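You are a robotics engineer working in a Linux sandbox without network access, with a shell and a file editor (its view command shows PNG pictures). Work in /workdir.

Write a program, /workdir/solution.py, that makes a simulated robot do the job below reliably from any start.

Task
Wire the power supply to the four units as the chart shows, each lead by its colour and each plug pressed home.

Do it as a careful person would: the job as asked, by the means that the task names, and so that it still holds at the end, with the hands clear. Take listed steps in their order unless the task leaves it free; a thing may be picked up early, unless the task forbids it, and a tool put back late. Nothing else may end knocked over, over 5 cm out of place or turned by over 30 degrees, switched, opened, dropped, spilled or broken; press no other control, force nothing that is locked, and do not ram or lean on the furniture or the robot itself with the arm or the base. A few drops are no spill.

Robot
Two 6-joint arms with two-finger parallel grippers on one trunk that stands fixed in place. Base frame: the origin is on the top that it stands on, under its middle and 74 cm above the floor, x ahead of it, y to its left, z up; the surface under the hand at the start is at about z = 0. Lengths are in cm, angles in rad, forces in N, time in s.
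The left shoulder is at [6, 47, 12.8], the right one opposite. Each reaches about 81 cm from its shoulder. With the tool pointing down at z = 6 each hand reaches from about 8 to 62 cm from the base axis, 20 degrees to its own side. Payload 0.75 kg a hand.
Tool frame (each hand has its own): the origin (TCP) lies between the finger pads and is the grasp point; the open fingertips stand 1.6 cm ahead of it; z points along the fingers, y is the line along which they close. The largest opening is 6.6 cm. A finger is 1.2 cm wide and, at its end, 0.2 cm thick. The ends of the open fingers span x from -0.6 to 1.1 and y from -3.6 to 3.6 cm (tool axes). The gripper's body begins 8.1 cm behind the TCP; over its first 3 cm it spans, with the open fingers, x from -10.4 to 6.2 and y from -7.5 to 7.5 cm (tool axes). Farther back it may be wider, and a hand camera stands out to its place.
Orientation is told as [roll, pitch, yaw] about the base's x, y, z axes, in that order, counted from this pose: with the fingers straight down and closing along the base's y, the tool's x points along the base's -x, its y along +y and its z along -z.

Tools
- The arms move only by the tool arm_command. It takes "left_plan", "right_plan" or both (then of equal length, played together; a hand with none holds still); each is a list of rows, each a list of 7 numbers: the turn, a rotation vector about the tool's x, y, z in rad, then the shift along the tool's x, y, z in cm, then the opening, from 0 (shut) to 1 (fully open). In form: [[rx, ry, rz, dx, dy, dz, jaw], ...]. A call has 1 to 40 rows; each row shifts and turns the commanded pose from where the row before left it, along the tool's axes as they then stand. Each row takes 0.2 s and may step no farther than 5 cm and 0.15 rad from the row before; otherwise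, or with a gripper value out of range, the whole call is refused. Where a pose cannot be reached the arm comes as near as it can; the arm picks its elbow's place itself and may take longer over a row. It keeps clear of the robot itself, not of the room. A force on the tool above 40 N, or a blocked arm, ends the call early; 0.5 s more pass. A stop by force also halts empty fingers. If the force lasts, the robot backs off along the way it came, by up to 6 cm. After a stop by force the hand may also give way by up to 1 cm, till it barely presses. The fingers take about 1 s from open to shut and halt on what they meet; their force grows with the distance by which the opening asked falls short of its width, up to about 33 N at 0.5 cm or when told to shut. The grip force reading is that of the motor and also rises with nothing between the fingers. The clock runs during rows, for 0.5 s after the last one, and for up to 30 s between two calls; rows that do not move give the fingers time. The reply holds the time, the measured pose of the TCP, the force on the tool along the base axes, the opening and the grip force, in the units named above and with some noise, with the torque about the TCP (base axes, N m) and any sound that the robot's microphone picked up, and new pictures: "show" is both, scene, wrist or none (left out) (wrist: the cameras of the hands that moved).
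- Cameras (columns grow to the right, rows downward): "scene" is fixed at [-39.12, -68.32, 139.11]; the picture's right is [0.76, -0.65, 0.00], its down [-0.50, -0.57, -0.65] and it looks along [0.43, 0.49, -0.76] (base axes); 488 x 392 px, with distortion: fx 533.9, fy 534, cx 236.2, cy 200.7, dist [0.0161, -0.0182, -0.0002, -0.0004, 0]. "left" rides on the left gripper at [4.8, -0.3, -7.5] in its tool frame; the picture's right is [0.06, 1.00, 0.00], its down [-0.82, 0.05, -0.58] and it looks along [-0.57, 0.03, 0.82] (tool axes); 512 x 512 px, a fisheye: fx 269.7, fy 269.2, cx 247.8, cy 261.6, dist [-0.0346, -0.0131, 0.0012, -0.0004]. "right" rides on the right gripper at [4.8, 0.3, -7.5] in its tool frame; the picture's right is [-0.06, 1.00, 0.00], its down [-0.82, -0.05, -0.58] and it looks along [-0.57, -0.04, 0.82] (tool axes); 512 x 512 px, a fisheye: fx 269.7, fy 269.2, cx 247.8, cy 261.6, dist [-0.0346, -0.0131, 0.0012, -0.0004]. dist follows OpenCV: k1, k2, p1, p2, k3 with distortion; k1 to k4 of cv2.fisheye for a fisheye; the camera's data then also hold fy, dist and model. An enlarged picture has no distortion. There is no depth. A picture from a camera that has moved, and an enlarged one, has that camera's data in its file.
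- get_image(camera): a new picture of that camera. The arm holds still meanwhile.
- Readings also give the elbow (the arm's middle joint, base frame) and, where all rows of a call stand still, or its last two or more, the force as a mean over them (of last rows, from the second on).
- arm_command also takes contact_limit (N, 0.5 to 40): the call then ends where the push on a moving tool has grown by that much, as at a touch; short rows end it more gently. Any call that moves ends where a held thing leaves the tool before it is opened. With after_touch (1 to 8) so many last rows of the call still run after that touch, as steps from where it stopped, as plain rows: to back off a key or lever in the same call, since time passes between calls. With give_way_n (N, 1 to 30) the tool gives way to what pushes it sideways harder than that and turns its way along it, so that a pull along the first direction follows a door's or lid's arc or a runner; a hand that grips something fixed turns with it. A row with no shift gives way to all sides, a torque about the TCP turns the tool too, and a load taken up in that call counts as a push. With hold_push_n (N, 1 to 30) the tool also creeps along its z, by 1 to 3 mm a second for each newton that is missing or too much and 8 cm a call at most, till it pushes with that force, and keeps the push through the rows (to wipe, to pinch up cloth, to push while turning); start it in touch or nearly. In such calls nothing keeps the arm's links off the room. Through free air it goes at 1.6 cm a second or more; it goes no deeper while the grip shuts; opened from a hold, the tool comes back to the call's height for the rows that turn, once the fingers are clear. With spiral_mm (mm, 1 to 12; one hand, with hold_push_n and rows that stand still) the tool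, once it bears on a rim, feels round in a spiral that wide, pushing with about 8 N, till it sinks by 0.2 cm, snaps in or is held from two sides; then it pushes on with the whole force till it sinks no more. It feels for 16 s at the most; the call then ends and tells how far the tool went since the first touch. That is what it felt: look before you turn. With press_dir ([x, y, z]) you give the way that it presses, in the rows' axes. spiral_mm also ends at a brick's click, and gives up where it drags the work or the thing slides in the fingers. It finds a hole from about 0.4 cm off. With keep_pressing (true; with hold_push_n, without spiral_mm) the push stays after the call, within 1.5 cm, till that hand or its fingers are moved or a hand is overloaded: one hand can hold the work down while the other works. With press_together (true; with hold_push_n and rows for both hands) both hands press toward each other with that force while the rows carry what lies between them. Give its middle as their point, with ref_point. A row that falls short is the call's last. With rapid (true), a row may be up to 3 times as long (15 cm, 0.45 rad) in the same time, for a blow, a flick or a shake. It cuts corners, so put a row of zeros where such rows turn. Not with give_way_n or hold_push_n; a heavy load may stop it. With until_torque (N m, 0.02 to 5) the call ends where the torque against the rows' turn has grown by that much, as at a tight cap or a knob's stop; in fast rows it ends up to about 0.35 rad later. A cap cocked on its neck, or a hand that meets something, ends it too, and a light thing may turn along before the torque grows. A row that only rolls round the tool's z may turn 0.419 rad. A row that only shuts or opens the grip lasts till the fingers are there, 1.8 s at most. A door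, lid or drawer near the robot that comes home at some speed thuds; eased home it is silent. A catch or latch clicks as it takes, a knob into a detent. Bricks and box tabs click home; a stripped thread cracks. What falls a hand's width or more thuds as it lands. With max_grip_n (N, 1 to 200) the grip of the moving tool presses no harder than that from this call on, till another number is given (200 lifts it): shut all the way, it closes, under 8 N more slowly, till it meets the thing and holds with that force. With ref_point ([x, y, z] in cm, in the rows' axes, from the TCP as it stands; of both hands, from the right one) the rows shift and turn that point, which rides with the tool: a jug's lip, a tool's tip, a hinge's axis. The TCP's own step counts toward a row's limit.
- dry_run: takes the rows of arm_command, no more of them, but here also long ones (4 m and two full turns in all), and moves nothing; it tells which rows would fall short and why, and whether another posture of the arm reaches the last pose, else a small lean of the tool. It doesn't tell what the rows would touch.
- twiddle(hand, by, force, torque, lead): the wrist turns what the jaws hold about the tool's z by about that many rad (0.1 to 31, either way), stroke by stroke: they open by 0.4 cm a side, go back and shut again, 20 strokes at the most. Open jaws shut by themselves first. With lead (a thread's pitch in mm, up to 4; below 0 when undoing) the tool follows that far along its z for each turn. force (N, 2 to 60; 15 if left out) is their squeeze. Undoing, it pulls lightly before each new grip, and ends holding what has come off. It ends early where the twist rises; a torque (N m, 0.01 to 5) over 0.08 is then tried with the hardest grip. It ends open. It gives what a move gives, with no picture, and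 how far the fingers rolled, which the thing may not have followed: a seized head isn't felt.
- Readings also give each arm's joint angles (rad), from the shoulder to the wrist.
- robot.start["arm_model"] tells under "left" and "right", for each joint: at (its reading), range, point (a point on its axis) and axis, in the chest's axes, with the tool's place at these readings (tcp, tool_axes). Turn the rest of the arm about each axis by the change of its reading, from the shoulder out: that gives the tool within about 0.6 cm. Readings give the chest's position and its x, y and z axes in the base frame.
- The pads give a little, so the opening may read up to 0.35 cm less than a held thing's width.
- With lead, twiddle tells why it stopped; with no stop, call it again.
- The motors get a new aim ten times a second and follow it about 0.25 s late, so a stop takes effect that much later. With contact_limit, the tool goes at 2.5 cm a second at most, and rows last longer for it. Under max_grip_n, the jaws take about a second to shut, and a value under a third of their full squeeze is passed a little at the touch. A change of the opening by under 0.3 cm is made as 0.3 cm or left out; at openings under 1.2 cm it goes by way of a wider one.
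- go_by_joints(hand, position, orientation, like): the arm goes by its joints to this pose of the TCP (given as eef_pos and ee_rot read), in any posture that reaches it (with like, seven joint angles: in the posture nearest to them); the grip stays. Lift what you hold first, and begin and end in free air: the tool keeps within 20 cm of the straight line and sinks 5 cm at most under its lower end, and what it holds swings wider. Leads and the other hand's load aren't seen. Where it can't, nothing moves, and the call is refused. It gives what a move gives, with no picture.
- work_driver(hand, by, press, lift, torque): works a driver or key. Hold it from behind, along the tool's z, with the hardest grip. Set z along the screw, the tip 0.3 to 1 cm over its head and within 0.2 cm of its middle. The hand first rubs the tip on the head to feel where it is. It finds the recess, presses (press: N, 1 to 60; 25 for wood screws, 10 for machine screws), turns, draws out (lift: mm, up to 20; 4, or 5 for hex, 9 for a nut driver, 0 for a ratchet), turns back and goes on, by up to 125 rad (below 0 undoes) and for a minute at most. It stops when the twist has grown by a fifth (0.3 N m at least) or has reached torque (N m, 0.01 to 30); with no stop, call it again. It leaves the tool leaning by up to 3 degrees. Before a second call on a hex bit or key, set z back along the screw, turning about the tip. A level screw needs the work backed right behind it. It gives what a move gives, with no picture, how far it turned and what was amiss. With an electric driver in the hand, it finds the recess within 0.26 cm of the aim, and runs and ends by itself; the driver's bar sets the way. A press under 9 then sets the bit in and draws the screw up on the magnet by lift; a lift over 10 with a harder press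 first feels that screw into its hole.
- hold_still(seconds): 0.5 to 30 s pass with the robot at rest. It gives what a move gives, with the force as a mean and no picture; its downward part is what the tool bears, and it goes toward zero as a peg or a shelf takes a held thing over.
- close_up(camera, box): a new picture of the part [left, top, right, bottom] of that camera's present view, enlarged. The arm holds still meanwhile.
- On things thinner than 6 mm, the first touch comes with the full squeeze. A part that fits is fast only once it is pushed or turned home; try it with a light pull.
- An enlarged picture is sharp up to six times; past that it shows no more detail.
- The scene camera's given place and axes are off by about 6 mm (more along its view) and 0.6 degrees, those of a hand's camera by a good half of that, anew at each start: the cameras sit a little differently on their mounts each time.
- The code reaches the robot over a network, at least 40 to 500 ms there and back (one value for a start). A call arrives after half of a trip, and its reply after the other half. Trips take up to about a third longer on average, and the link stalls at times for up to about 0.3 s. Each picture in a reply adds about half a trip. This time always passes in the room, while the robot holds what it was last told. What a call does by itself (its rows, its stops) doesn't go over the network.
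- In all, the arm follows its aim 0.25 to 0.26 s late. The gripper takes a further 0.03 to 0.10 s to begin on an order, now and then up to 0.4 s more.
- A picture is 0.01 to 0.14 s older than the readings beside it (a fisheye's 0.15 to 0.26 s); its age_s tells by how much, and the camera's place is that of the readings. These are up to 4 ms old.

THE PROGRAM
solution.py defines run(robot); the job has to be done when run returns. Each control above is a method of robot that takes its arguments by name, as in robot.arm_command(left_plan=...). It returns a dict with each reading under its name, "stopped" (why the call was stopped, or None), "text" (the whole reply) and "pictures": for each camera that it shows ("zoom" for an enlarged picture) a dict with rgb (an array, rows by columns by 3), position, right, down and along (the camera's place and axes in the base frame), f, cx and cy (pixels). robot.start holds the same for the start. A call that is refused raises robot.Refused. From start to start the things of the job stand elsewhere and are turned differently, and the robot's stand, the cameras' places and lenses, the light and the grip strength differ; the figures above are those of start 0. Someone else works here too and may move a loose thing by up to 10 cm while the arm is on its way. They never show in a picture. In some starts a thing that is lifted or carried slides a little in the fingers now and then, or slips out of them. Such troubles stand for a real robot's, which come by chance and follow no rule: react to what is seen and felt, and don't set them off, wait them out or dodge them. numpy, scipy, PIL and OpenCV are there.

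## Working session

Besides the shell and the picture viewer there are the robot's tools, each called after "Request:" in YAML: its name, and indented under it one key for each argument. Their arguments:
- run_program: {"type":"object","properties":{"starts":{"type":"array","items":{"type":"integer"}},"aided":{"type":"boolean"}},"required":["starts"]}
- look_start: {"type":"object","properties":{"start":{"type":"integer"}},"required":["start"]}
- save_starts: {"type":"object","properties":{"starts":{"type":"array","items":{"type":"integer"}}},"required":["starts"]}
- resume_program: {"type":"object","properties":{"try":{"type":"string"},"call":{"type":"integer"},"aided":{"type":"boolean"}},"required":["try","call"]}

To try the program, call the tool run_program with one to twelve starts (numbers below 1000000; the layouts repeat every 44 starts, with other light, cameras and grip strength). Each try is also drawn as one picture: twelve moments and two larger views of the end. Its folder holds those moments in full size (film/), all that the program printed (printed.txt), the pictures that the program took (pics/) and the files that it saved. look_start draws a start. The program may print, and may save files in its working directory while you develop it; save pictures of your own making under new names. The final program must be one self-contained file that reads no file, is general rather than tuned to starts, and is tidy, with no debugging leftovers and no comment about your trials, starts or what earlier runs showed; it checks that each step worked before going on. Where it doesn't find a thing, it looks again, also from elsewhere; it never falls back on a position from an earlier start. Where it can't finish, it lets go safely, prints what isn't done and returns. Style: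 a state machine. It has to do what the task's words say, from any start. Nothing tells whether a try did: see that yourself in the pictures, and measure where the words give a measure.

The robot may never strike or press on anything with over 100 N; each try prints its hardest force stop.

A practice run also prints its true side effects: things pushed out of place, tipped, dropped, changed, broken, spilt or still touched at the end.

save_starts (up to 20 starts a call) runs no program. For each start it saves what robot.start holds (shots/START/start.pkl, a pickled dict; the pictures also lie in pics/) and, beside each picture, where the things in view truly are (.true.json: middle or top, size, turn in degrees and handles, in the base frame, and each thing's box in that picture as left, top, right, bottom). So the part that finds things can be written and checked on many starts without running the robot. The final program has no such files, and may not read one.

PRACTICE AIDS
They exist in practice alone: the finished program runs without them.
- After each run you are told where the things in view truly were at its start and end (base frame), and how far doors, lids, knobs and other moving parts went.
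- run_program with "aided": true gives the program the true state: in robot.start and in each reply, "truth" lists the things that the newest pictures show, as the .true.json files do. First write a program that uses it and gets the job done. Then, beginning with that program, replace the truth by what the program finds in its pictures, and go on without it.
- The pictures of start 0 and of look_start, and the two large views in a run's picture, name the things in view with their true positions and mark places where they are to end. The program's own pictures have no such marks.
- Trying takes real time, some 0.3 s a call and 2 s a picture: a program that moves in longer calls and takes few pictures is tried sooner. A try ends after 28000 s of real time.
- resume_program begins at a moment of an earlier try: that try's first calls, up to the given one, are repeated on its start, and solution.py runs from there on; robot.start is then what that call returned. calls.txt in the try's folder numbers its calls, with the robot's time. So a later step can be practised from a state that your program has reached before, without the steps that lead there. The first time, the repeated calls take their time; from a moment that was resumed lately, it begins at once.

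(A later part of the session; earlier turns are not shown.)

```bash
cd /workdir && sed -n 420,830p src/80_job.py
```

```text
        arm.travel(backed(pose, APPROACH), opening)
        goal = arm.reckoning(self.cell.look(arm)) @ pose
        for gap in (4.5, 3.0, 1.5, 0.4):
            arm.steer(backed(goal, gap), 0.9)
        return goal

    def pinch_cord(self):
        """Takes the cord near the plug, which from then on is taken to stand straight out from the fingers."""
        grasp, overhang = self.plan.grasp, self.plan.overhang
        self.failed_grasps.append(grasp.pose)
        arm = self._use(self.plan.side)
        goal = self._come_near(arm, grasp.pose, grasp.opening)
        arm.bear_down(goal, TOUCH_FORCE, goal.p[2] - 0.1)
        arm.grip(0.0)
        if not arm.holds(thickest=0.7 if overhang < 5 else 0.32):
            raise Setback(f"the fingers did not close on the {self.colour} cord alone")
        axis = np.array([np.sin(grasp.angle), 0.0, np.cos(grasp.angle)])
        self._take_up(Plug(UP + overhang * axis, axis), overhang + 4.0)
        return State.RELAY

    def raise_base(self):
        """The other hand takes one of the units and tilts the base, till the foot is clear of the cord."""
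        helper, lift = self.arm.other, self.plan.lift
        self.hold_on_base = self.calibration.base() @ lift.grip
        helper.travel(self.hold_on_base.shifted(APPROACH * UP), UNIT_OPENING)
        for gaps in ((2.5,), (1.6, 1.4, 0.5, 0.0)):
            base = helper.reckoning(self.cell.look(helper)) @ self.calibration.base()
            for gap in gaps:
                helper.steer((base @ lift.grip).shifted(gap * UP), 0.9)
        helper.grip(0.0)
        self.hold_on_base = helper.aim
        if not helper.holds(5.2, 6.0):
            raise Setback("the fingers did not close on the unit")
        if not helper.heave(base @ lift.tilt @ base.inverse() @ helper.tool()) or not helper.holds(5.2):
            raise Setback("the base does not lift")
        return State.RELAY

    def lower_base(self):
        helper, hold = self.arm.other, self.hold_on_base
        if helper.holds():
            back = helper.aim.offset_to(hold)
            with suppress(Setback):
                helper.nudge(back[:3], back[3:], stride=0.4)
        if helper.tool().p[2] < hold.p[2] + 4:
            helper.relax()
            helper.grip(UNIT_OPENING)
            helper.nudge(APPROACH * UP, stride=2.0)
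        self.hold_on_base = None
        self._park(helper)
        return State.FIND_PLUGS

    def _check_hold(self):
        if not self.arm.holds_plug():
            raise Setback(f"the {self.colour} plug has slipped in the fingers")

    def _sight_held(self, view):
        """Finds how the plug sits in the fingers; returns how far the pin is from where it was thought to be."""
        arm = self.arm
        to_view = arm.reckoning(view).inverse() @ arm.tool()
        guess = arm.held.moved(to_view)
        twin = next((self.room.home(number) for number, own in self.room.seated.items()
                     if own == self.colour and number != self.number), None)
        seen = self._finder([self.cell.close_up(arm, view, guess.at(0.2), 2.8)]).without(twin).held(guess, to_view)
        if seen is None:
            return np.inf
        arm.held = seen.moved(to_view.inverse())
        return norm(seen.tip - guess.tip)

    def _anchor(self):
        """Where the held plug's cord ends, if that is known."""
        return next((twin.at(RELIEF_END) for twin in self.room.plugs(self.colour)), None)

    def relay(self):
        """Lays the held plug down on the planned spot."""
        arm, spot, overhang = self.arm, self.plan.spot, self.plan.overhang
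        turned = turn(UP * heading_of(spot.axis)) @ lying_grasp(grasp_angle(arm.held))[0].R
        pose = seating_pose(arm.held, spot, turned)
        arm.travel(pose.shifted((3.0 + overhang) * UP + 0.5 * overhang * spot.axis), anchor=self._anchor(), stride=2.5)
        for gap in (1.0, 0.15):
            arm.steer(pose.shifted(gap * UP), 0.9)
        if self.plan.socket is not None:
            return State.PIVOT
        self.room.loose[self.colour].append(spot)
        self.room.tried_spots += [spot.centre] if self.hold_on_base is None else []
        arm.let_go()
        return State.CHOOSE_LEAD if self.hold_on_base is None else State.LOWER_BASE

    def pivot(self):
        """Leans the hand back while the table holds up the plug's tail, which turns the plug between the pads."""
        arm, tool = self.arm, self.arm.tool()
        arm.bear_down(tool, TOUCH_FORCE, tool.p[2] - 1.0)
        arm.swing((angle_between(tool.R[:, 2], -cord_side(tool.R)) - LOWEST_ANGLE) * tool.R[:, 1], arm.held.centre)
        arm.held = Plug(arm.held.centre, lying_grasp(PIVOT_ANGLE)[1].axis)
        arm.relax()
        arm.nudge(4.0 * UP, stride=2.0)
        self._check_hold()
        self._sight_held(self.cell.picture(arm))
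        return State.CARRY

    def carry(self):
        """Takes the plug over its socket. A first plug goes high, and its twin is let down on a chosen spot."""
        arm = self.arm
        for _, self.seat, descent, twin in self.tactics.deliveries(arm.side, arm.tool(), arm.held, self.number)[:12:2]:
            hover = self.seat.shifted(HOVER * UP)
            if descent is not None:
                self.room.loose[self.colour] = []
            way = arm.way_to(hover, anchor=self._anchor()) if descent is None \
                else arm.way_to(descent[0], heights=(HANG_HEIGHT, HANG_HEIGHT + 7))
            if way is not None:
                break
        else:
            raise Setback(f"the {self.colour} plug cannot be seated as it is held")
        if descent is None:
            arm.travel(hover, stride=2.5, way=way)
        else:
            self.hints[self.colour].insert(0, twin.centre)
            arm.travel(descent[0], stride=3.0, rest=5, way=way)
            self._check_hold()
            self.room.loose[self.colour] = [twin]
            arm.glide(descent[1:2], stride=1.0)
            arm.glide(descent[2:] + [hover], stride=1.8)
        self._check_hold()
        self.cell.heard.pop("snap", 0)
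        self.cord_in_way = False
        return State.INSERT

    # ------------------------------------------------------------ seating a plug

    def _over(self, place, gap):
        """The tool's pose with the held plug upright and its pin's tip that far above place."""
        return seating_pose(self.arm.held, Plug(place + (PIN_TIP + gap) * UP, -UP), self.seat.R)

    def _cord_at_mouth(self, views):
        """The side on which a cord seems to lie right by the socket's mouth; None if there is none."""
        plugs = {self.colour: self.room.home(self.number)} if self.number in self.room.seated else {}
        tracers = [CordTracer(views, colour, self.calibration.base(), plugs.get(colour)) for colour in HUES]
        misfit, side = min((tracer.passing(self.room.socket(self.number)) for tracer in tracers), key=by_cost)
        return side if misfit < 0.3 else None

    def _look_at_base(self):
        """A view that shows where the base now stands; the hand draws back till it has one."""
        for _ in range(3):
            view = self.cell.look(self.arm)
            if view.marks:
                return view
            self.arm.feel(3.0 * UP - 1.5 * self.seat.R[:, 2])
        raise Setback(f"socket {SOCKET_NAMES[self.number]} is not to be seen")

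    def _take_sight(self, view):
        """Notes where the socket's mouth is by the arm's own reckoning, and looks at the held plug."""
        self.mouth = self.arm.reckoning(view)(self.room.socket(self.number))
        self.cord_in_way |= self._cord_at_mouth([view]) is not None
        return self._sight_held(view)

    def _take_aim(self):
        """Comes down to hover over the socket, till two looks in a row agree on the pin."""
        arm = self.arm
        for _ in range(3):
            if not arm.planner.allows(self._over(self.mouth, -HOME_DEPTH), arm.opening()):
                raise Setback(f"the {self.colour} plug has turned too far in the fingers")
            arm.steer(self._over(self.mouth, LOW_HOVER), stride=2.0)
            self._check_hold()
            before = arm.held
            if self._take_sight(self.cell.look(arm)) < 0.35:
                arm.held = Plug((before.centre + arm.held.centre) / 2, before.axis + arm.held.axis)
                return
        if self.rounds["aims"] > 1:
            raise Setback(f"it is not to be seen how the {self.colour} plug sits in the fingers")

    def _peck(self, place):
        """Lowers the pin onto place, steering as it goes; returns the height at which a light push leaves its tip."""
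        arm, over = self.arm, self._over(place, 0.0)
        for gap in (0.7, 0.4, 0.25, 0.25, 0.2, 0.2):
            off = arm.tool().offset_to(over.shifted(gap * UP))
            miss = arm.plug().tip - place
            if miss[2] < 0.45 and norm(miss[:2]) < 0.09:
                break
            arm.nudge(0.75 * (gap * UP - miss), 0.75 * off[3:] * (gap > 0.3))
        arm.bear_down(over, ENTRY_FORCE, over.p[2] - 2 * ENTRY_DEPTH)
        return arm.plug().tip[2]

    def insert(self):
        """Feels for the hole round the place aimed at, and last of all once more where the pin went deepest."""
        arm, felt = self.arm, []
        self.rounds["aims"] += 1
        if self.rounds["aims"] > 3:
            raise Setback(f"the {self.colour} plug does not go into socket {SOCKET_NAMES[self.number]}")
        self._take_sight(self._look_at_base())
        if norm((arm.plug().tip - self.mouth)[:2]) > 2.5:
            return State.CARRY
        self._take_aim()
        closing, pecks = self.seat.R[:, 1], PECKS[:3 if self.rounds["aims"] == 1 else None]
        for k in range(len(pecks) + 1):
            ahead, aside = pecks[k if k < len(pecks) else np.argmin(felt)]
            place = self.mouth + ahead * np.cross(closing, UP) + aside * closing
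            place[2] = max(felt, default=place[2])
            felt.append(self._peck(place))
            if felt[-1] < place[2] - ENTRY_DEPTH or self.cell.heard["snap"]:
                self.mouth = place
                return State.PRESS
            arm.relax()
            arm.nudge(1.0 * UP)
        arm.nudge(2.0 * UP)
        return State.INSERT

    def press(self):
        """Pushes the plug down till it has snapped home and sinks no more, or else slips in the fingers.

        A snap only counts if a further push follows it. If the pin seems to have missed, a light pull tells."""
        arm, over, heard = self.arm, self._over(self.mouth, 0.0), self.cell.heard
        home, pressed_on = over.p[2] - HOME_DEPTH, False
        try:
            arm.bear_down(over, PRESS_FORCE, home - 0.3)
            for step, sway in enumerate(ROCKING):
                gap, snapped = arm.tool().p[2] - home, heard["snap"] > 0
                at_rest = not arm.sinking and (gap < 0.07 and arm.push() > PRESS_FORCE + 2 or step > 2)
                done = (at_rest or pressed_on and gap < -0.5) if snapped else gap < -0.3
                if not done:
                    arm.lean(np.clip(MOST_FORCE - arm.push(), 0, 3.0), np.r_[sway * cord_side(over.R), 0, 0, 0])
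                pressed_on = snapped
                if done:
                    break
        except Setback as setback:
            print(f"PRESS: {setback}")
        arm.relax()
        if not heard["snap"] and np.isfinite(self._take_sight(self.cell.look(arm))) and arm.holds_plug():
            miss = arm.plug().tip - self.mouth
            if (miss[2] > -ENTRY_DEPTH or norm(miss[:2]) > 1.2) and arm.comes_free():
                return State.INSERT
        if not pressed_on:
            heard.pop("snap", 0)
        return State.RELEASE

    def release(self):
        """A plug that was not heard to snap home, or may stand on a cord, is to be inspected."""
        self.room.seated[self.number] = self.colour
        self.room.tried_spots = []
        self._doubt(self.number)
        if self.cell.heard.pop("snap", 0):
            self.snapped.add(self.number)
            if not self.cord_in_way:
                self.unchecked.remove(self.number)
                self.confirmed.add(self.number)
        self.arm.let_go()
        return State.CHOOSE_LEAD

    def _sight_seated(self, view):
        """The plug that stands in the socket as an enlarged picture shows it; None if it shows none."""
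        home = self.room.home(self.number)
        finder = self._finder([self.cell.close_up(self.arm, view, home.at(-0.4), 2.8)])
        seen = finder.fit(Guesses([home, Plug(home.at(-0.4), -UP)], np.diag([0.08, 0.08, 0.5]), 0.15, PIN_TIP))
        if seen.score < 0.6:
            return None
        seen = finder.sharpen(seen)
        sight, miss = seen.at(BODY_FRONT) - view.pose.p, home.centre - seen.at(BODY_FRONT)
        shift = sight * (miss[:2] @ sight[:2]) / (sight[:2] @ sight[:2])
        seen = seen.moved(Pose(p=shift))
        stands = angle_between(seen.axis, -UP) < rad(30) and seen.at(BODY_FRONT)[2] > TOP - 0.6
        return seen if stands and norm((miss - shift)[:2]) < 0.4 and norm(shift) < 1.5 else None

    def _views_of(self, plug):
        """Views of the plug from the side that also show the base's print: from here if that will do, then others."""
        arm, lines = self.arm, []
        camera = arm.tool() @ self.calibration.mount(arm.side)
        line = plug.centre - camera.p
        if norm(line) < 30 and 0.25 < -unit(line)[2] < 0.8 and angle_between(line, camera.R[:, 2]) < rad(40):
            lines.append(line)
            yield self.cell.look(arm)
        for _ in range(3):
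            arm = self._nearest_arm(plug.centre)
            view = self.cell.visit(arm, [
                (cost + toll, pose) for distance, pitches, toll in INSPECTIONS
                for cost, pose in self.cell.viewpoints(arm, plug.centre, distance, taken=lines, pitches=pitches)])
            if view is not None:
                lines.append(plug.centre - view.pose.p)
                yield view

    def inspect(self):
        """Looks, from as many sides as it takes, whether a plug stands in its socket with its shoulder on the top."""
        number = self.number = min(self.unchecked, key=lambda n: norm(self.room.socket(n) - self.arm.tool().p))
        self.colour, self.cord_in_way, excesses = self.room.seated[number], False, []
        for view in self._views_of(self.room.home(number)):
            plug = self._sight_seated(view) if view.marks else None
            if plug is not None:
                trust = 1.0 if plug.score > 0.88 and norm(plug.centre - view.pose.p) < 21 else 0.25
                excesses.append(trust * (plug.at(BODY_FRONT)[2] - TOP - HOME_GAP))
            self.cord_in_way |= self._cord_at_mouth([view]) is not None
            if abs(sum(excesses)) > 0.05:
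                break
        self.unchecked.remove(number)
        if not excesses:
            del self.room.seated[number]
            self.snapped.discard(number)
            self.hints[self.colour].insert(0, self.room.socket(number))
        elif sum(excesses) < 0 and (number in self.snapped or self.rounds[number]):
            self.confirmed.add(number)
        elif self.rounds[number] < ROUNDS_PER_SOCKET:
            self.rounds[number] += 1
            self.verified = False
            self._doubt(number)
            return State.FREE_CORD if self.cord_in_way else State.REGRIP
        return State.CHOOSE_LEAD

    def free_cord(self):
        """Rakes a cord out from under the plug's shoulder; the fingertips just clear the top, or they would stick."""
        mouth = self.room.socket(self.number)
        views = self.cell.look_round(self._nearest_arm(mouth), mouth, 22.0)
        toward = self._cord_at_mouth(views) if views else None
        options = [] if toward is None else [(cost + 2 * (arm is not self.arm), arm.side, pose, way)
                                             for arm in self.cell.arms.values()
                                             for cost, pose, way in arm.planner.rakes(self.number, toward)]
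        if options:
            _, side, pose, way = min(options, key=by_cost)
            start = self._come_near(self._use(side), pose, PINCH_OPENING)
            self.arm.grip(NARROW_OPENING)
            for ahead in (0.0, 0.0, 0.7, 1.4, 2.1, 2.7, 3.3, 3.3):
                self.arm.steer(start.shifted(ahead * way + 0.1 * UP), 0.8)
                if norm(self.arm.force()) > RAKE_FORCE:
                    break
            self.arm.let_go()
        return State.REGRIP

    def regrip(self):
        """Takes a plug that stands proud by its strain relief, where the fingers cannot slide down it."""
        options = []
        for arm, held in itertools.product(self.cell.arms.values(), map(held_by_relief, SEATING_ANGLES[:4])):
            costs, R, p = arm.planner.seatings(self.number, held)
            costs += 2 * (arm is not self.arm) + 0.5 * norm(rotvec_of(R @ arm.tool().R.T), axis=1)
            options.append((costs.min(), arm.side, held, Pose(R[costs.argmin()], p[costs.argmin()])))
        cost, side, held, self.seat = min(options, key=by_cost)
        if np.isinf(cost):
            raise Setback(f"the plug in socket {SOCKET_NAMES[self.number]} is out of the hands' reach")
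        arm = self._use(side)
        arm.travel(backed(self.seat.shifted(0.5 * UP), APPROACH), PINCH_OPENING)
        for gaps in ((3.0,), (1.2, 0.3, 0.0), (0.0, 0.0)):
            view = self.cell.look(arm)
            plug = self._sight_seated(view)
            if plug is None:
                raise Setback(f"the plug in socket {SOCKET_NAMES[self.number]} is not to be seen")
            self.mouth, relief = arm.reckoning(view)([self.room.socket(self.number), plug.at(RELIEF_GRIP)])
            for gap in gaps:
                arm.steer(backed(Pose(self.seat.R, relief - self.seat.R @ held.at(RELIEF_GRIP)), gap), 0.85)
        arm.grip(0.0)
        if arm.opening() < 0.35:
            raise Setback(f"the fingers missed the plug in socket {SOCKET_NAMES[self.number]}")
        arm.held = Plug(arm.tool().local(relief) * [1, 0, 1] - RELIEF_GRIP * held.axis, held.axis)
        return State.PRESS

    # ------------------------------------------------------------ ending

    def verify(self):
        """Looks over the finished wiring, and has each plug inspected that does not show where it belongs."""
        if self.verified:
            return State.FINISH
        self.verified = True
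        middle = self.calibration.base()(TOP * UP)
        views = self.cell.look_round(self._nearest_arm(middle), middle, 32.0)
        for number, colour in self.room.seated.items():
            body = self.room.home(number).at(np.array([-0.9, 0.0, 0.9]))
            if not any(np.all(view.sample(view.colour_depth(colour), view.pixels(body), -9) > 0) for view in views):
                self._doubt(number)
        return State.CHOOSE_LEAD

    def _clear_hand(self):
        """Lets down what the working hand still holds, and takes the hand away from the work."""
        arm = self.arm
        if arm.held is not None and arm.holds():
            arm.feel(-arm.planner.drop(arm.tool(), arm.opening(), arm.held) * UP)
        if arm.tool().p[2] < 12 or arm.jaw == 0:
            arm.let_go()

    def recover(self):
        """Frees the hands, laying down what they hold, and takes up the work where it stands."""
        arm = self.arm
        if arm is None:
            return State.CALIBRATE if self.base_found else State.FIND_BASE
        if arm.held is not None:
            self.hints[self.colour].insert(0, arm.tool().p * [1, 1, 0])
            self.rounds["rescues"] += 1
            if arm.holds() and self.rounds["rescues"] < 3 and self.plan.lift is None and not self.cell.heard["pop"] \
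                    and arm.comes_free():
                spot = self.tactics.resting_place(arm.side, arm.plug(), grasp_angle(arm.held), self.plan.overhang)[1]
                self.plan = self.plan._replace(socket=None, spot=spot)
                if spot is not None:
                    return State.RELAY
        self._clear_hand()
        if self.hold_on_base is not None:
            return State.LOWER_BASE
        if len(self.calibrated) < 2:
            return State.CALIBRATE
        if self.wiring is None:
            return State.READ_CHART
        return State.CHOOSE_LEAD if self.surveyed else State.SURVEY

    def finish(self):
        for number, name in enumerate(SOCKET_NAMES):
            if number not in self.confirmed:
                print(f"Not done: socket {name} has no plug that is seen to be home.")
        if self.arm is not None and self.arm.jaw == 0:
            self._clear_hand()
        if self.hold_on_base is not None:
            self.lower_base()
        for arm in self.cell.arms.values() if self.base_found else ():
            self._park(arm)
        return None


def run(robot):
    Job(robot).run()
```

```bash
cd /workdir && cat dev/hook.py dev/trace.py | head -230; cat dev/brief.sh dev/span.sh
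```

```text
import pickle, time as _time
np.set_printoptions(precision=2, suppress=True, linewidth=170)
LOG = []
def say(*a):
    with open('say.txt', 'a') as f: print(f'[{len(LOG)}]', *a, file=f)
class Logged:
    def __init__(s, robot):
        s._r = robot; s.start = robot.start; s.Refused = robot.Refused; s.truth = robot.start.get('truth', []); s.first = s._pack(robot.start)
    def _pack(s, rep):
        rep = dict(rep)
        rep['pictures'] = {c: dict(p, rgb=cv2.imencode('.png', p['rgb'])[1]) for c, p in rep.get('pictures', {}).items()}
        return rep
    def __getattr__(s, name):
        def call(**kw):
            rep = getattr(s._r, name)(**kw)
            if rep.get('truth'): s.truth = rep['truth']
            LOG.append((name, kw, s._pack(rep)))
            return rep
        return call
    def save(s): pickle.dump((s.first, LOG), open('log.pkl', 'wb'))
    def things(s, name): return [t for t in s.truth if t['name'] == name]
def extra(rep): return [l for l in rep['text'].split('\n') if not l.startswith(('left_', 'right_', 'chest', 't:', 'left joints', 'right joints'))]


# dev tracing
STOP = dict(seated=99, state=None, calls=10**9)
class Halt(BaseException): pass
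def _wrap(cls, name, after=None, before=None):
    f = getattr(cls, name)
    def g(self, *a, **k):
        if before: before(self, *a, **k)
        r = f(self, *a, **k)
        if after: after(self, r, *a, **k)
        return r
    setattr(cls, name, g)
def P(pl): return f'{pl.centre} ax{pl.axis} s{pl.score:.2f}'
def tr(job, colour=None):
    c = colour or job.colour
    return 'TRUE ' + ' '.join(f"{t['centre']} y{t['yaw']:.0f} t{t['tilt']}" for t in job.cell.robot.things(f'{c} plug')) if job.cell.robot.truth else ''
def snapshot(job, name):
    robot = job.cell.robot; reply = job.cell.reply
    job.cell.robot = None; job.cell.reply = {k: v for k, v in reply.items() if k != 'pictures'}
    keep = dict(calls=len(LOG) + OFFSET[0], state=name, x=job.calibration.x.copy(), cov=job.calibration.cov.copy(), wiring=job.wiring, colour=job.colour,
                chart=None if job.room.chart is None else (job.room.chart.R, job.room.chart.p), seated=dict(job.room.seated),
                loose={c: [(p.centre, p.axis, p.score) for p in v] for c, v in job.room.loose.items()}, hints=copy.deepcopy(job.hints), unchecked=list(job.unchecked), unhooked=set(job.unhooked), confirmed=set(job.confirmed), side=job.arm and job.arm.side,
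                aims={s: (a.aim.R, a.aim.p, a.aim_is_sure, a.jaw) for s, a in job.cell.arms.items()})
    job.cell.robot, job.cell.reply = robot, reply
    SNAPS.append(keep)
SNAPS = []; OFFSET = [0]; T0 = _time.time()
def _state(name):
    def before(job):
        say(f"== {name} {job.colour} t={job.cell.reply['t']:.0f} wall={_time.time()-T0:.0f}")
        if name == 'choose_lead': snapshot(job, name)
        if name == STOP['state'] or name == 'choose_lead' and len(job.confirmed) >= STOP['seated'] or len(LOG) > STOP['calls']: raise Halt
    f = getattr(Job, name)
    def g(job):
        before(job)
        try: return f(job)
        except Exception as e:
            say('!! SETBACK', name, e, extra(job.cell.reply)); raise
    setattr(Job, name, g)
for _s in State: _state(_s.name.lower())
_wrap(Job, 'calibrate', lambda j, r: say('cal', np.degrees(j.calibration.x[:6]), j.calibration.x[6:9], np.degrees(j.calibration.x[12:18]), j.calibration.x[18:21], j.calibration.x[24:], [round(j.calibration.doubt(s), 2) for s in SIDES]))
_wrap(Job, 'read_chart', lambda j, r: say('chart', j.room.chart.p, j.wiring))
_wrap(Cell, 'look', lambda c, v, arm: say('look', arm.side, 'marks', v.marks, 'tool', arm.tool().p, 'resid', (arm.reckoning(v)(c.room.socket(5)) - c.room.socket(5))))
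_wrap(Job, '_note_plugs', lambda j, r, views: [say('  note', c, [P(p) for p in j.room.loose[c]], len(r[c]), tr(j, c)) for c in HUES if j.room.loose[c] or c == j.colour])
def show_plan(j, r):
    p = j.plan
    if r in (State.PICK, State.PINCH_CORD): say('plan', p.side, round(np.degrees(p.grasp.angle)), f'cost {p.cost:.1f}', j.colour, p.plug.centre, '' if p.spot is None else (p.spot.centre, round(np.degrees(heading_of(p.spot.axis)))), '' if p.socket is None else SOCKET_NAMES[p.socket], f'overhang {p.overhang:.1f}' if p.overhang else '', f'LIFT {p.lift.side} {p.lift.grip.p}' if p.lift else '')
for _n in ('make_plan', 'plan_tug', 'check_cord'): _wrap(Job, _n, show_plan)
_wrap(CordTracer, 'trace', lambda t, r, *a: say('  traced', ''.join(map(str, r[1])), 'under', np.all(np.abs(t.base.local(r[0])) < BLOCKS[1, 1], axis=-1).sum(), 'foot', max(round(cv2.pointPolygonTest(r[0][:, None, :2].astype(np.float32), f[:2].tolist(), True), 1) for f in t.base(FEET))))
def peek(j, label):
    if j.cell.robot.truth:
        j.cell.robot.get_image(camera='scene'); say('  ', label, [(t['centre'], t['yaw'], t['tilt']) for t in j.cell.robot.things('machine base')], tr(j))
_wrap(Job, 'raise_base', lambda j, r: (say('  raised', j.arm.other.tool().p - j.hold_on_base.p, j.cell.reply[j.arm.other.side + '_contact_force'], j.arm.other.opening()), peek(j, 'base up')), lambda j: peek(j, 'base before'))
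_wrap(Job, 'lower_base', lambda j, r: peek(j, 'base down'))
_wrap(Job, '_sight_loose', lambda j, r, *a, **k: say('  loose', P(r), 'inhand', j.arm.tool().local(r.centre), 'F', j.arm.push(), tr(j)))
_wrap(Job, 'pick', lambda j, r: say('  picked', j.arm.opening(), P(j.arm.held)))
_wrap(Job, '_take_sight', lambda j, r, v: say('  held', P(j.arm.held), f'change {r:.2f}', 'world', P(j.arm.plug()), 'tip', j.arm.plug().tip - j.mouth, tr(j)))
_wrap(Arm, 'swing', lambda a, r, s, p: say('  swung', np.degrees(norm(s)), 'F', a.force(), a.opening(), a.tool().p, 'pitch', np.degrees(angle_between(a.tool().R[:, 2], -cord_side(a.tool().R)))))
_wrap(Job, '_sight_held', lambda j, r, v: j.arm.tool().p[2] < 6.2 and say('  inhand', P(j.arm.held), f'angle {np.degrees(grasp_angle(j.arm.held)):.0f} change {r:.2f}', tr(j)))
_wrap(Job, '_cord_at_mouth', lambda j, r, v: r is not None and say('  cord at mouth', round(np.degrees(heading_of(r))), len(v)))
_wrap(Job, '_come_near', lambda j, r, a, p, o: say('  near', r.p, p.R[:, 2], p.R[:, 1], a.tool().p, a.force()))
RAKE = []
_wrap(Job, 'free_cord', lambda j, r: RAKE.clear(), lambda j: RAKE.append(1))
_wrap(Arm, 'steer', lambda a, r, p, *x, **k: RAKE and a.tool().p[2] < 7 and say('   steered', p.p, a.tool().p - p.p, a.force()))
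_wrap(Job, '_sight_seated', lambda j, r, v: say('  seated', SOCKET_NAMES[j.number], r and f'{P(r)} gap {r.at(BODY_FRONT)[2] - TOP:.2f}', f'dist {norm(v.pose.p - j.room.socket(j.number)):.0f}', tr(j)))
_wrap(Job, 'carry', lambda j, r: j.room.loose[j.colour] and (say('  landing', j.room.loose[j.colour][0].centre, 'cs', round(np.degrees(heading_of(cord_side(j.seat.R)))), 'bearing', round(np.degrees(heading_of(j.room.loose[j.colour][0].axis)))), peek(j, 'landed')))
CUR = {}
_wrap(Job, '_peck', lambda j, r, s: (say(f'  pecked {s[2] - r:.2f}'), CUR.clear()), lambda j, s: CUR.update(socket=s))
_wrap(Job, 'press', lambda j, r: CUR.clear(), lambda j: CUR.update(socket=j.mouth))
_wrap(Job, 'recover', None, lambda j: CUR.clear())
_wrap(Arm, 'bear_down', None, lambda a, o, f, l: say('   bear', f, o.p))
_wrap(Arm, 'nudge', lambda a, r, sh, *x, **k: CUR and say('    nudge', np.array(sh, float), 'tip', a.plug().tip - CUR['socket'], 'F', np.array(a.cell.reply[a.side + '_contact_force']), a.opening()))
_wrap(Arm, 'relax', lambda a, r: say('    relax', extra(a.cell.reply), a.tool().p, np.array(a.cell.reply[a.side + '_contact_force'])))
_wrap(Arm, 'feel', lambda a, r, sh: say('    feel' if r else '    snag', sh, a.tool().p, np.array(a.cell.reply[a.side + '_contact_force'])))
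_wrap(Cell, 'call', lambda c, r, *a, **k: 'heard' in r and say('    HEARD', r['heard']))
_wrap(Arm, 'grip', lambda a, r, o: say('    grip', o, a.opening(), a.tool().p))

def restore(robot, folder, calls):
    first, _ = pickle.load(open(f'/workdir/runs/{folder}/log.pkl', 'rb'))
    snap = [s for s in pickle.load(open(f'/workdir/runs/{folder}/snaps.pkl', 'rb')) if s['calls'] == calls][0]
    first['pictures'] = {c: dict(p, rgb=cv2.imdecode(p['rgb'], 1)) for c, p in first['pictures'].items()}
    robot.first = robot._pack(first); robot.start = first; job = Job(robot); OFFSET[0] = calls
    job.cell.reply = robot.hold_still(seconds=.5)
    job.calibration.x, job.calibration.cov, job.wiring, job.hints = snap['x'], snap['cov'], snap['wiring'], snap['hints']
    job.room.chart = Pose(*snap['chart']); job.room.seated.update(snap['seated'])
    for c, v in snap['loose'].items(): job.room.loose[c] = [Plug(*p) for p in v]
    for s, (R, p, sure, jaw) in snap['aims'].items():
        a = job.cell.arms[s]; a.aim, a.aim_is_sure, a.jaw = Pose(R, p), sure, jaw
    job.arm = job.cell.arms[snap['side']]; job.base_found = job.surveyed = True; job.calibrated = set(SIDES)
    job.unchecked, job.confirmed = snap.get('unchecked', []), snap.get('confirmed', set())
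    job.unhooked = snap.get('unhooked', set())
    job.find_base = lambda: State.CHOOSE_LEAD
    return job
RESUME = None
def run(robot):
    robot = Logged(robot)
    try: (restore(robot, *RESUME) if RESUME else Job(robot)).run()
    except Halt: pass
    except Exception:
        import traceback; say(traceback.format_exc()); raise
    finally:
        robot.save(); pickle.dump(SNAPS, open('snaps.pkl', 'wb')); say('snaps', [(s['calls'], len(s['seated'])) for s in SNAPS], f'wall {_time.time()-T0:.0f}')
#!/bin/bash
# brief trace of a run
grep -E "plan (left|right)|SETBACK|landing|landed|== regrip|== verify|Error|Trace|raised|base (up|down)|snaps|snag|HEARD (pop|thud|rip)|== inspect" /workdir/runs/$1/say.txt | sed -e "s/'stops so far[^']*',\? \?//" -e "s/snaps.*wall/wall/" -e 's/  */ /g' -e 's/hand out of reach, approached as far as the arm can//' -e 's/(the readings are from after the stop); the commanded pose is now the//' -e 's/landed \[([^)]*)\]/landed/' | cut -c1-${2:-150}
#!/bin/bash
# span.sh RUN first last [width]
awk -v a=$2 -v b=$3 '{n=substr($1,2,length($1)-2)+0; if (n>=a && n<=b) print}' /workdir/runs/$1/say.txt | sed -e "s/'stops so far[^']*',\? \?//" -e 's/  */ /g' | cut -c1-${4:-210}
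```

```bash
cd /workdir && cat dev/load.py && sed -n 1,128p src/20_view.py && grep -n "  seated" runs/060_start147/say.txt | cut -c1-130 | head -50
```

```text
import glob,pickle,sys,json,time
sys.path.insert(0,'/workdir')
exec(compile(''.join(open(f).read() for f in sorted(glob.glob('/workdir/src/*.py'))),'/workdir/tmp/all.py','exec'))
open('/workdir/tmp/all.py','w').write(''.join(open(f).read() for f in sorted(glob.glob('/workdir/src/*.py'))))
from mont import mont
np.set_printoptions(precision=2,suppress=True,linewidth=170)
def read_pose(r,h): return Pose(Rotation.from_euler('xyz',r[h+'_ee_rot']).as_matrix()@FINGERS_DOWN,r[h+'_eef_pos'])
def truth(rep,name): return [t for t in rep.get('truth',[]) if t['name']==name]
def base_pose(t): return Pose(turn(UP*rad(t['yaw'])),[*t['centre'][:2],0])
def load_run(f):
    d=pickle.load(open(f'/workdir/runs/{f}/log.pkl','rb'))
    def unpack(r):
        r=dict(r); r['pictures']={c:dict(p,rgb=cv2.imdecode(p['rgb'],1) if p['rgb'].ndim<3 else p['rgb']) for c,p in r.get('pictures',{}).items()}; return r
    if isinstance(d,tuple): return unpack(d[0]),[(n,kw,unpack(r)) for n,kw,r in d[1]]
    return unpack(d[0][1]),[(t,{},unpack(r)) for t,r in d[1:]]
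class Fake:
    def __init__(s,start): s.start=start
def draw_plug(view,plug,im=None,colour=None):
    im=view.rgb[...,::-1].copy() if im is None else im
    if colour: im[np.abs(view.colour_depth(colour))<.5]=(255,0,255)
    pts,_,tr=plug_outline(plug.centre[None],plug.axis[None],view.pose.p)
    for p,t,s in zip(view.pixels(pts[0]),tr[0],view.shows(pts[0])): cv2.circle(im,tuple(np.round(p*16).astype(int).tolist()),20,(0,255,0) if t and s else (0,0,255),-1,cv2.LINE_AA,4)
    for a in (PIN_TIP,RELIEF_END): cv2.circle(im,tuple(np.round(view.pixels(plug.at(a))*16).astype(int).tolist()),30,(255,255,0),-1,cv2.LINE_AA,4)
    return im
def replay_views(f,cell,side='left',learn=True):
    """views of a logged run: list of (index, view, truth, tool)"""
    first,log=load_run(f); out=[]; a=cell.arms[side]; last=None
    for i,(n,kw,r) in enumerate(log):
        if side+'_eef_pos' in r: cell.reply=r
        for c,p in r['pictures'].items():
            if c==side:
                v=cell._hand_view(a,p); v.marks=cell._sight_base(a,v); last=v
            elif c=='zoom' and kw.get('camera')==side:
                v=View(p,cell.calibration.mount(side),a.opening(),last.light); v.pose=last.pose; v.marks=last.marks
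            else: continue
            out.append((i+1,v,r.get('truth',[]),a.tool()))
    return out
_RUNS={}
def at_calls(run,idx):
    """cell as calibrated before these calls, and their views"""
    if run not in _RUNS: _RUNS[run]=(pickle.load(open(f'/workdir/runs/{run}/log.pkl','rb')),pickle.load(open(f'/workdir/runs/{run}/snaps.pkl','rb')))
    (first,log),snaps=_RUNS[run]
    un=lambda r:dict(r,pictures={c:dict(p,rgb=cv2.imdecode(p['rgb'],1)) for c,p in r['pictures'].items()})
    cell=Cell(Fake(un(first))); s=([s for s in snaps if s['calls']<=idx[0]] or snaps[:1])[-1]
    cell.calibration.x,cell.calibration.cov=s['x'].copy(),s['cov'].copy(); cell.room.chart=Pose(*s['chart']); cell.room.seated.update(s['seated'])
    for c,v in s['loose'].items(): cell.room.loose[c]=[Plug(*p) for p in v]
    views=[]
    for i in idx:
        r=un(log[i-1][2]); cell.reply=next(x[2] for x in log[i-1::-1] if 'left_eef_pos' in x[2])
        (c,p),=r['pictures'].items(); a=cell.arms[c]; v=cell._hand_view(a,p); v.marks=cell._sight_base(a,v); views.append(v)
    return cell,views,r.get('truth',[])
def finds(run):
    """(colour, [look call indices]) of each look_round in find_plugs"""
    import re; out=[]; state=None; cur=[]
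    for l in open(f'/workdir/runs/{run}/say.txt'):
        m=re.match(r'\[(\d+)\] (.*)',l)
        if not m: continue
        if m[2].startswith('== '): state=m[2].split()[1:3]; cur=[]
        elif m[2].startswith('look') and state[0]=='find_plugs': cur.append(int(m[1]))
        elif m[2].startswith('  note') and cur: out.append((state[1],cur)); cur=[]
    return out


# ---------------------------------------------------------------- pictures

# Corners of one finger: x, distance from its pad's plane, z (tool axes).
FINGER_HULL = np.array([(-0.6, -0.03, 1.65), (0.8, -0.03, 1.65), (0.8, 0.2, 1.65), (-0.6, 0.2, 1.65),
                        (2.35, 0.45, -4.3), (2.4, 2.55, -4.3), (-2.8, 0.45, -4.6), (2.2, 2.9, -5.0),
                        (-2.0, 0.7, -7.2), (1.8, 0.7, -7.2), (1.8, 2.9, -7.2)])

# Each lead's colour as (red minus green, yellow minus blue) once the light's tint is taken out.
HUES = {"red": (0.66, 0.34), "blue": (-0.2, -0.58), "yellow": (0.13, 0.72), "green": (-0.4, 0.18)}


class View:
    """One picture with its lens and the best estimate of where it was taken from."""

    def __init__(self, picture, mount=None, opening=0.0, light=None):
        self.rgb = np.ascontiguousarray(picture["rgb"], np.uint8)
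        self.size = np.array(self.rgb.shape[1::-1])
        self.focal = np.array([picture["f"], picture.get("fy", picture["f"])], float)
        self.centre = np.array([picture["cx"], picture["cy"]], float)
        self.fisheye = picture.get("model") == "fisheye"
        self.dist = np.array(picture.get("dist", np.zeros(4)), float)
        axes = np.column_stack([picture["right"], picture["down"], picture["along"]])
        self.pose = Pose(Rotation.from_matrix(axes).as_matrix(), picture["position"])
        self.free = np.ones(self.rgb.shape[:2], np.uint8)
        if self.fisheye:
            rows, cols = np.indices(self.free.shape)
            self.free[np.hypot(cols - self.centre[0], rows - self.centre[1]) > 1.02 * self.focal[0]] = 0
        if mount is not None:
            self._mask_gripper(mount, opening)
        self.light = self._light() if light is None else light
        self.marks = 0
        self._outlines = {}

    def _light(self):
        """The colour of the picture's bright parts."""
        value = self.rgb.max(axis=2)
        white = np.percentile(value, 90)
        bright = self.rgb[value >= 0.5 * white] + 1.0
        return np.median(bright / bright.mean(axis=1, keepdims=True), axis=0) * (white + 1)

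    def colour_depth(self, colour):
        """For each pixel, how many pixels it lies inside (above 0) or outside a patch of that colour."""
        if colour not in self._outlines:
            tinted = cv2.GaussianBlur(self.rgb.astype(np.float32), (0, 0), 0.6 if self.fisheye else 1.0) / self.light
            r, g, b = np.moveaxis(tinted / (tinted.max(axis=2, keepdims=True) + 0.05), 2, 0)
            hue = complex(*HUES[colour])
            ratio = ((r - g) + 1j * ((r + g) / 2 - b)) / hue
            share = ratio.real - 2 * np.maximum(np.abs(ratio.imag) - 0.16, 0)
            share = cv2.resize(share.astype(np.float32), None, fx=2, fy=2)
            inside = (share > 0.52).astype(np.uint8)
            inside = cv2.morphologyEx(inside, cv2.MORPH_OPEN, np.ones((3, 3), np.uint8))
            holes = ndimage.label(inside == 0)[0]
            inside[(np.bincount(holes.ravel()) < 60)[holes]] = 1
            depth = np.where(inside, cv2.distanceTransform(inside, cv2.DIST_L2, 5) - 0.5,
                             0.5 - np.minimum(cv2.distanceTransform(1 - inside, cv2.DIST_L2, 5), 400))
            self._outlines[colour] = cv2.resize(depth / 2, tuple(self.size), interpolation=cv2.INTER_AREA)
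        return self._outlines[colour]

    def uncovered(self, colour, pixels, margin=None):
        """Whether the pixels are clear of the leads of the other colours, which may hide this one."""
        margin = (0 if self.fisheye else 3) if margin is None else margin
        return np.all([self.sample(self.colour_depth(other), pixels, -999) < -margin
                       for other in HUES if other != colour], axis=0)

    def blobs(self, colour, least=1.5):
        """The thickest places of the patches of that colour: pixels and radii in pixels."""
        depth = cv2.GaussianBlur(self.colour_depth(colour), (0, 0), 0.7)
        rows, cols = np.nonzero((depth >= least) & (depth >= ndimage.maximum_filter(depth, 5)) & (self.free > 0))
        found = np.zeros((0, 3))
        for spot in sorted(zip(cols, rows, depth[rows, cols] + 0.5), key=lambda spot: -spot[2]):
            if np.all(norm(found[:, :2] - spot[:2], axis=1) > 2.5 * found[:, 2]):
                found = np.vstack([found, spot])
        return found[:, :2], found[:, 2]

    def _bend(self, r):
        """Radius in the picture, in focal lengths, of a ray's angle (fisheye) or tangent (otherwise)."""
        k, r2 = self.dist, r * r
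        if self.fisheye:
            return r * (1 + r2 * (k[0] + r2 * (k[1] + r2 * (k[2] + r2 * k[3]))))
        r2 = np.minimum(r2, 1.0)
        return r * (1 + r2 * (k[0] + r2 * k[1]))

    def pixels_of_local(self, c):
        side = np.hypot(c[..., 0], c[..., 1]) + 1e-9
        if self.fisheye:
            r = self._bend(np.minimum(np.arctan2(side, c[..., 2]), 1.5))
        else:
            r = self._bend(side / np.maximum(c[..., 2], 1e-2))
        return c[..., :2] * (r / side)[..., None] * self.focal + self.centre

    def pixels(self, points, pose=None):
        return self.pixels_of_local((pose or self.pose).local(points))

    def rays(self, pixels):
        xy = (np.asarray(pixels, float) - self.centre) / self.focal
        bent = norm(xy, axis=-1) + 1e-9
        r = bent.copy()
        for _ in range(6):
            r = np.minimum(r + bent - self._bend(r), 1.5 if self.fisheye else np.inf)
        angle = r if self.fisheye else np.arctan(r)
        local = np.concatenate([xy * (np.sin(angle) / bent)[..., None], np.cos(angle)[..., None]], axis=-1)
        return local @ self.pose.R.T

    def on_plane(self, pixels, height):
        rays = self.rays(pixels)
        return self.pose.p + rays * ((height - self.pose.p[2]) / np.minimum(rays[..., 2:], -1e-3))

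    def sample(self, image, pixels, outside=0):
        uv = np.asarray(pixels, np.float32)
        grid = uv if uv.ndim == 3 else uv.reshape(-1, 1, 2)
        values = cv2.remap(image, grid, None, cv2.INTER_LINEAR, borderValue=outside)
        return values.reshape(uv.shape[:-1] + image.shape[2:])

    def shows(self, points):
        """Whether the points fall inside the picture and clear of the gripper."""
        return self.sample(self.free, self.pixels(np.atleast_2d(points))) > 0

    def _mask_gripper(self, mount, opening):
        for side in (-1, 1):
            corners = (FINGER_HULL + [0, opening / 2, 0]) * [1, side, 1]
            for a, b, c in itertools.combinations(mount.local(corners), 3):
                outline = np.concatenate([np.linspace(p, q, 8) for p, q in ((a, b), (b, c), (c, a))])
                outline = outline[outline[:, 2] > 0.3]
                if len(outline) > 2:
                    polygon = np.clip(self.pixels_of_local(outline), -9000, 9000)
                    cv2.fillPoly(self.free, [np.round(polygon).astype(np.int32)], 0)
428:[422]   seated C None dist 20 TRUE [29.9, 1.0, 6.0] y-45 t1 [39.8, 6.8, 6.0] y25 t3
431:[425]   seated C [40.46  6.73  6.53] ax[-0.04  0.06 -1.  ] s0.97 gap 0.59 dist 20 TRUE [29.9, 1.0, 6.0] y-45 t1 [39.8, 6.8, 6.
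437:[432]   seated C [40.35  6.73  6.43] ax[-0.03  0.05 -1.  ] s0.97 gap 0.49 dist 19 TRUE [29.9, 1.0, 6.0] y-45 t1 [39.8, 6.8, 6.
439:[435]   seated C [40.36  6.71  5.99] ax[-0.02  0.04 -1.  ] s0.96 gap 0.04 dist 16 TRUE [29.9, 1.0, 6.0] y-45 t1 [39.8, 6.8, 6.
441:[440]   seated C [40.38  6.71  6.09] ax[-0.02  0.04 -1.  ] s0.97 gap 0.15 dist 12 TRUE [29.9, 1.0, 6.0] y-45 t1 [39.8, 6.8, 6.
466:[464]   seated C [40.36  6.73  6.45] ax[ 0.    0.04 -1.  ] s0.97 gap 0.51 dist 20 TRUE [29.9, 1.0, 6.0] y-45 t1 [39.8, 6.8, 6.
469:[467]   seated C [40.29  6.75  6.52] ax[ 0.02  0.03 -1.  ] s0.97 gap 0.57 dist 20 TRUE [29.9, 1.0, 6.0] y-45 t1 [39.8, 6.8, 6.
471:[470]   seated C [40.3   6.74  6.01] ax[ 0.02  0.02 -1.  ] s0.97 gap 0.07 dist 16 TRUE [29.9, 1.0, 6.0] y-45 t1 [39.8, 6.8, 6.
473:[475]   seated C [40.32  6.7   5.88] ax[ 0.02  0.02 -1.  ] s0.96 gap -0.06 dist 13 TRUE [29.9, 1.0, 6.0] y-45 t1 [39.8, 6.8, 6
498:[499]   seated C None dist 20 TRUE [29.9, 1.0, 6.0] y-46 t1 [39.8, 6.8, 6.0] y25 t0
501:[502]   seated C [40.57  6.9   6.53] ax[-0.03  0.01 -1.  ] s0.97 gap 0.59 dist 20 TRUE [29.9, 1.0, 6.0] y-46 t1 [39.8, 6.8, 6.
521:[525]   seated C [40.41  6.68  6.49] ax[-0.01  0.1  -0.99] s0.97 gap 0.56 dist 19 TRUE [29.9, 1.0, 6.0] y-46 t1 [39.8, 6.7, 6.
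524:[528]   seated C [40.3   6.74  6.58] ax[ 0.01  0.07 -1.  ] s0.97 gap 0.64 dist 20 TRUE [29.9, 1.0, 6.0] y-46 t1 [39.8, 6.7, 6.
526:[531]   seated C [40.3   6.72  6.05] ax[ 0.01  0.06 -1.  ] s0.96 gap 0.11 dist 16 TRUE [29.9, 1.0, 6.0] y-46 t1 [39.8, 6.7, 6.
528:[536]   seated C [40.33  6.68  5.97] ax[ 0.01  0.07 -1.  ] s0.97 gap 0.02 dist 13 TRUE [29.9, 1.0, 6.0] y-46 t1 [39.8, 6.7, 6.
552:[559]   seated C [40.3   6.74  6.34] ax[ 0.    0.04 -1.  ] s0.97 gap 0.40 dist 20 TRUE [29.9, 1.0, 6.0] y-46 t1 [39.8, 6.8, 6.
556:[562]   seated B [40.83 13.35  5.99] ax[ 0.03  0.05 -1.  ] s0.97 gap 0.05 dist 19 TRUE [31.4, 20.7, 6.0] y101 t0 [40.3, 13.4, 
560:[565]   seated PUMP [32.28 20.92  6.82] ax[-0.19 -0.13 -0.97] s0.60 gap 0.92 dist 20 TRUE [31.4, 20.7, 6.0] y101 t0 [40.3, 13.
580:[588]   seated PUMP [32.11 20.8   6.56] ax[ 0.    0.01 -1.  ] s0.97 gap 0.62 dist 20 TRUE [31.4, 20.7, 6.0] y101 t1 [40.3, 13.
582:[591]   seated PUMP [32.08 20.8   5.91] ax[ 0.01 -0.01 -1.  ] s0.97 gap -0.03 dist 16 TRUE [31.4, 20.7, 6.0] y101 t1 [40.3, 13
584:[596]   seated PUMP [32.05 20.77  5.93] ax[ 0.02  0.   -1.  ] s0.95 gap -0.01 dist 13 TRUE [31.4, 20.7, 6.0] y101 t1 [40.3, 13
607:[616]   seated PUMP [32.05 20.82  5.96] ax[-0.02  0.   -1.  ] s0.84 gap 0.01 dist 16 TRUE [31.5, 20.7, 6.0] y92 t1 [40.3, 13.4
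610:[619]   seated PUMP [32.05 20.79  6.6 ] ax[-0.    0.01 -1.  ] s0.69 gap 0.65 dist 20 TRUE [31.5, 20.7, 6.0] y92 t1 [40.3, 13.4
629:[642]   seated PUMP [32.07 20.81  6.5 ] ax[-0.02  0.01 -1.  ] s0.84 gap 0.56 dist 20 TRUE [31.5, 20.7, 6.0] y92 t1 [40.3, 13.4
631:[645]   seated PUMP [32.12 20.84  5.93] ax[-0.04 -0.   -1.  ] s0.83 gap -0.01 dist 16 TRUE [31.5, 20.7, 6.0] y92 t1 [40.3, 13.
633:[650]   seated PUMP [32.25 20.88  5.79] ax[-0.11 -0.04 -0.99] s0.86 gap -0.15 dist 12 TRUE [31.5, 20.7, 6.0] y92 t1 [40.3, 13.
643:[660]   seated PUMP [32.1  20.87  6.63] ax[ 0.01 -0.02 -1.  ] s0.89 gap 0.69 dist 20 TRUE [31.4, 20.7, 6.0] y98 t3 [40.3, 13.4
646:[663]   seated PUMP [32.09 20.88  6.35] ax[ 0.03 -0.01 -1.  ] s0.87 gap 0.41 dist 20 TRUE [31.4, 20.7, 6.0] y98 t3 [40.3, 13.4
648:[666]   seated PUMP [32.11 20.81  5.93] ax[ 0.03 -0.01 -1.  ] s0.88 gap -0.01 dist 16 TRUE [31.4, 20.7, 6.0] y98 t3 [40.3, 13.
650:[671]   seated PUMP [32.22 20.82  5.89] ax[-0.03  0.01 -1.  ] s0.89 gap -0.05 dist 12 TRUE [31.4, 20.7, 6.0] y98 t3 [40.3, 13.
675:[693]   seated PUMP [32.02 20.83  5.91] ax[-0.01  0.06 -1.  ] s0.87 gap -0.03 dist 15 TRUE [31.4, 20.6, 6.0] y99 t3 [40.3, 13.
678:[696]   seated PUMP [31.98 20.81  6.72] ax[ 0.02  0.05 -1.  ] s0.96 gap 0.78 dist 20 TRUE [31.4, 20.6, 6.0] y99 t3 [40.3, 13.4
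685:[703]   seated PUMP [32.07 20.8   6.68] ax[ 0.01  0.06 -1.  ] s0.90 gap 0.73 dist 20 TRUE [31.4, 20.6, 6.0] y99 t3 [40.3, 13.4
687:[706]   seated PUMP [32.11 20.82  6.05] ax[ 0.01  0.06 -1.  ] s0.86 gap 0.11 dist 16 TRUE [31.4, 20.6, 6.0] y99 t3 [40.3, 13.4
689:[711]   seated PUMP [32.1  20.76  6.01] ax[ 0.01  0.06 -1.  ] s0.85 gap 0.07 dist 13 TRUE [31.4, 20.6, 6.0] y99 t3 [40.3, 13.4
711:[731]   seated PUMP [32.   20.94  6.1 ] ax[ 0.07 -0.03 -1.  ] s0.90 gap 0.16 dist 16 TRUE [31.4, 20.7, 6.0] y100 t1 [40.3, 13.
714:[735]   seated PUMP [32.12 20.88  6.45] ax[-0.01  0.   -1.  ] s0.97 gap 0.50 dist 20 TRUE [31.4, 20.7, 6.0] y100 t1 [40.3, 13.
718:[737]   seated BRUSH [31.58 14.3   5.92] ax[-0.    0.02 -1.  ] s0.97 gap -0.02 dist 24 TRUE [30.9, 14.2, 6.0] y-165 t2 [18.9, 
721:[740]   seated BRUSH [31.59 14.31  6.58] ax[-0.04 -0.01 -1.  ] s0.97 gap 0.64 dist 20 TRUE [30.9, 14.2, 6.0] y-165 t2 [18.9, 2
727:[747]   seated BRUSH [31.63 14.39  6.1 ] ax[-0.05 -0.02 -1.  ] s0.97 gap 0.16 dist 19 TRUE [30.9, 14.2, 6.0] y-165 t2 [18.9, 2
729:[750]   seated BRUSH [31.59 14.43  5.93] ax[ 0.02 -0.03 -1.  ] s0.97 gap -0.01 dist 15 TRUE [30.9, 14.2, 6.0] y-165 t2 [18.9, 
731:[755]   seated BRUSH [31.6  14.36  5.95] ax[-0.01 -0.04 -1.  ] s0.97 gap 0.01 dist 11 TRUE [31.0, 14.2, 6.0] y-165 t3 [19.0, 2
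752:[775]   seated BRUSH [31.6  14.42  5.93] ax[-0.05 -0.05 -1.  ] s0.96 gap -0.01 dist 16 TRUE [31.0, 14.2, 6.0] y-168 t4 [19.0, 
756:[779]   seated HEATER [30.46  1.24  6.47] ax[-0.01 -0.   -1.  ] s0.97 gap 0.53 dist 19 TRUE [29.9, 1.0, 6.0] y-47 t0 [39.8, 6.
759:[782]   seated HEATER [30.52  1.18  6.04] ax[-0.05 -0.   -1.  ] s0.97 gap 0.10 dist 19 TRUE [29.9, 1.0, 6.0] y-47 t0 [39.8, 6.
761:[785]   seated HEATER [30.5   1.19  5.98] ax[-0.03 -0.01 -1.  ] s0.97 gap 0.04 dist 16 TRUE [29.9, 1.0, 6.0] y-47 t0 [39.8, 6.
763:[790]   seated HEATER [30.48  1.15  5.99] ax[-0.02 -0.   -1.  ] s0.97 gap 0.04 dist 12 TRUE [29.9, 1.0, 6.0] y-47 t1 [39.8, 6.
787:[813]   seated HEATER [30.52  1.16  6.39] ax[-0.02  0.03 -1.  ] s0.65 gap 0.44 dist 20 TRUE [29.9, 1.0, 6.0] y-47 t0 [39.8, 6.
794:[820]   seated HEATER [30.57  1.17  6.36] ax[-0.06 -0.01 -1.  ] s0.95 gap 0.42 dist 19 TRUE [29.9, 1.0, 6.0] y-47 t0 [39.8, 6.
796:[823]   seated HEATER [30.58  1.18  5.91] ax[-0.06 -0.01 -1.  ] s0.97 gap -0.04 dist 16 TRUE [29.9, 1.0, 6.0] y-47 t0 [39.8, 6
```

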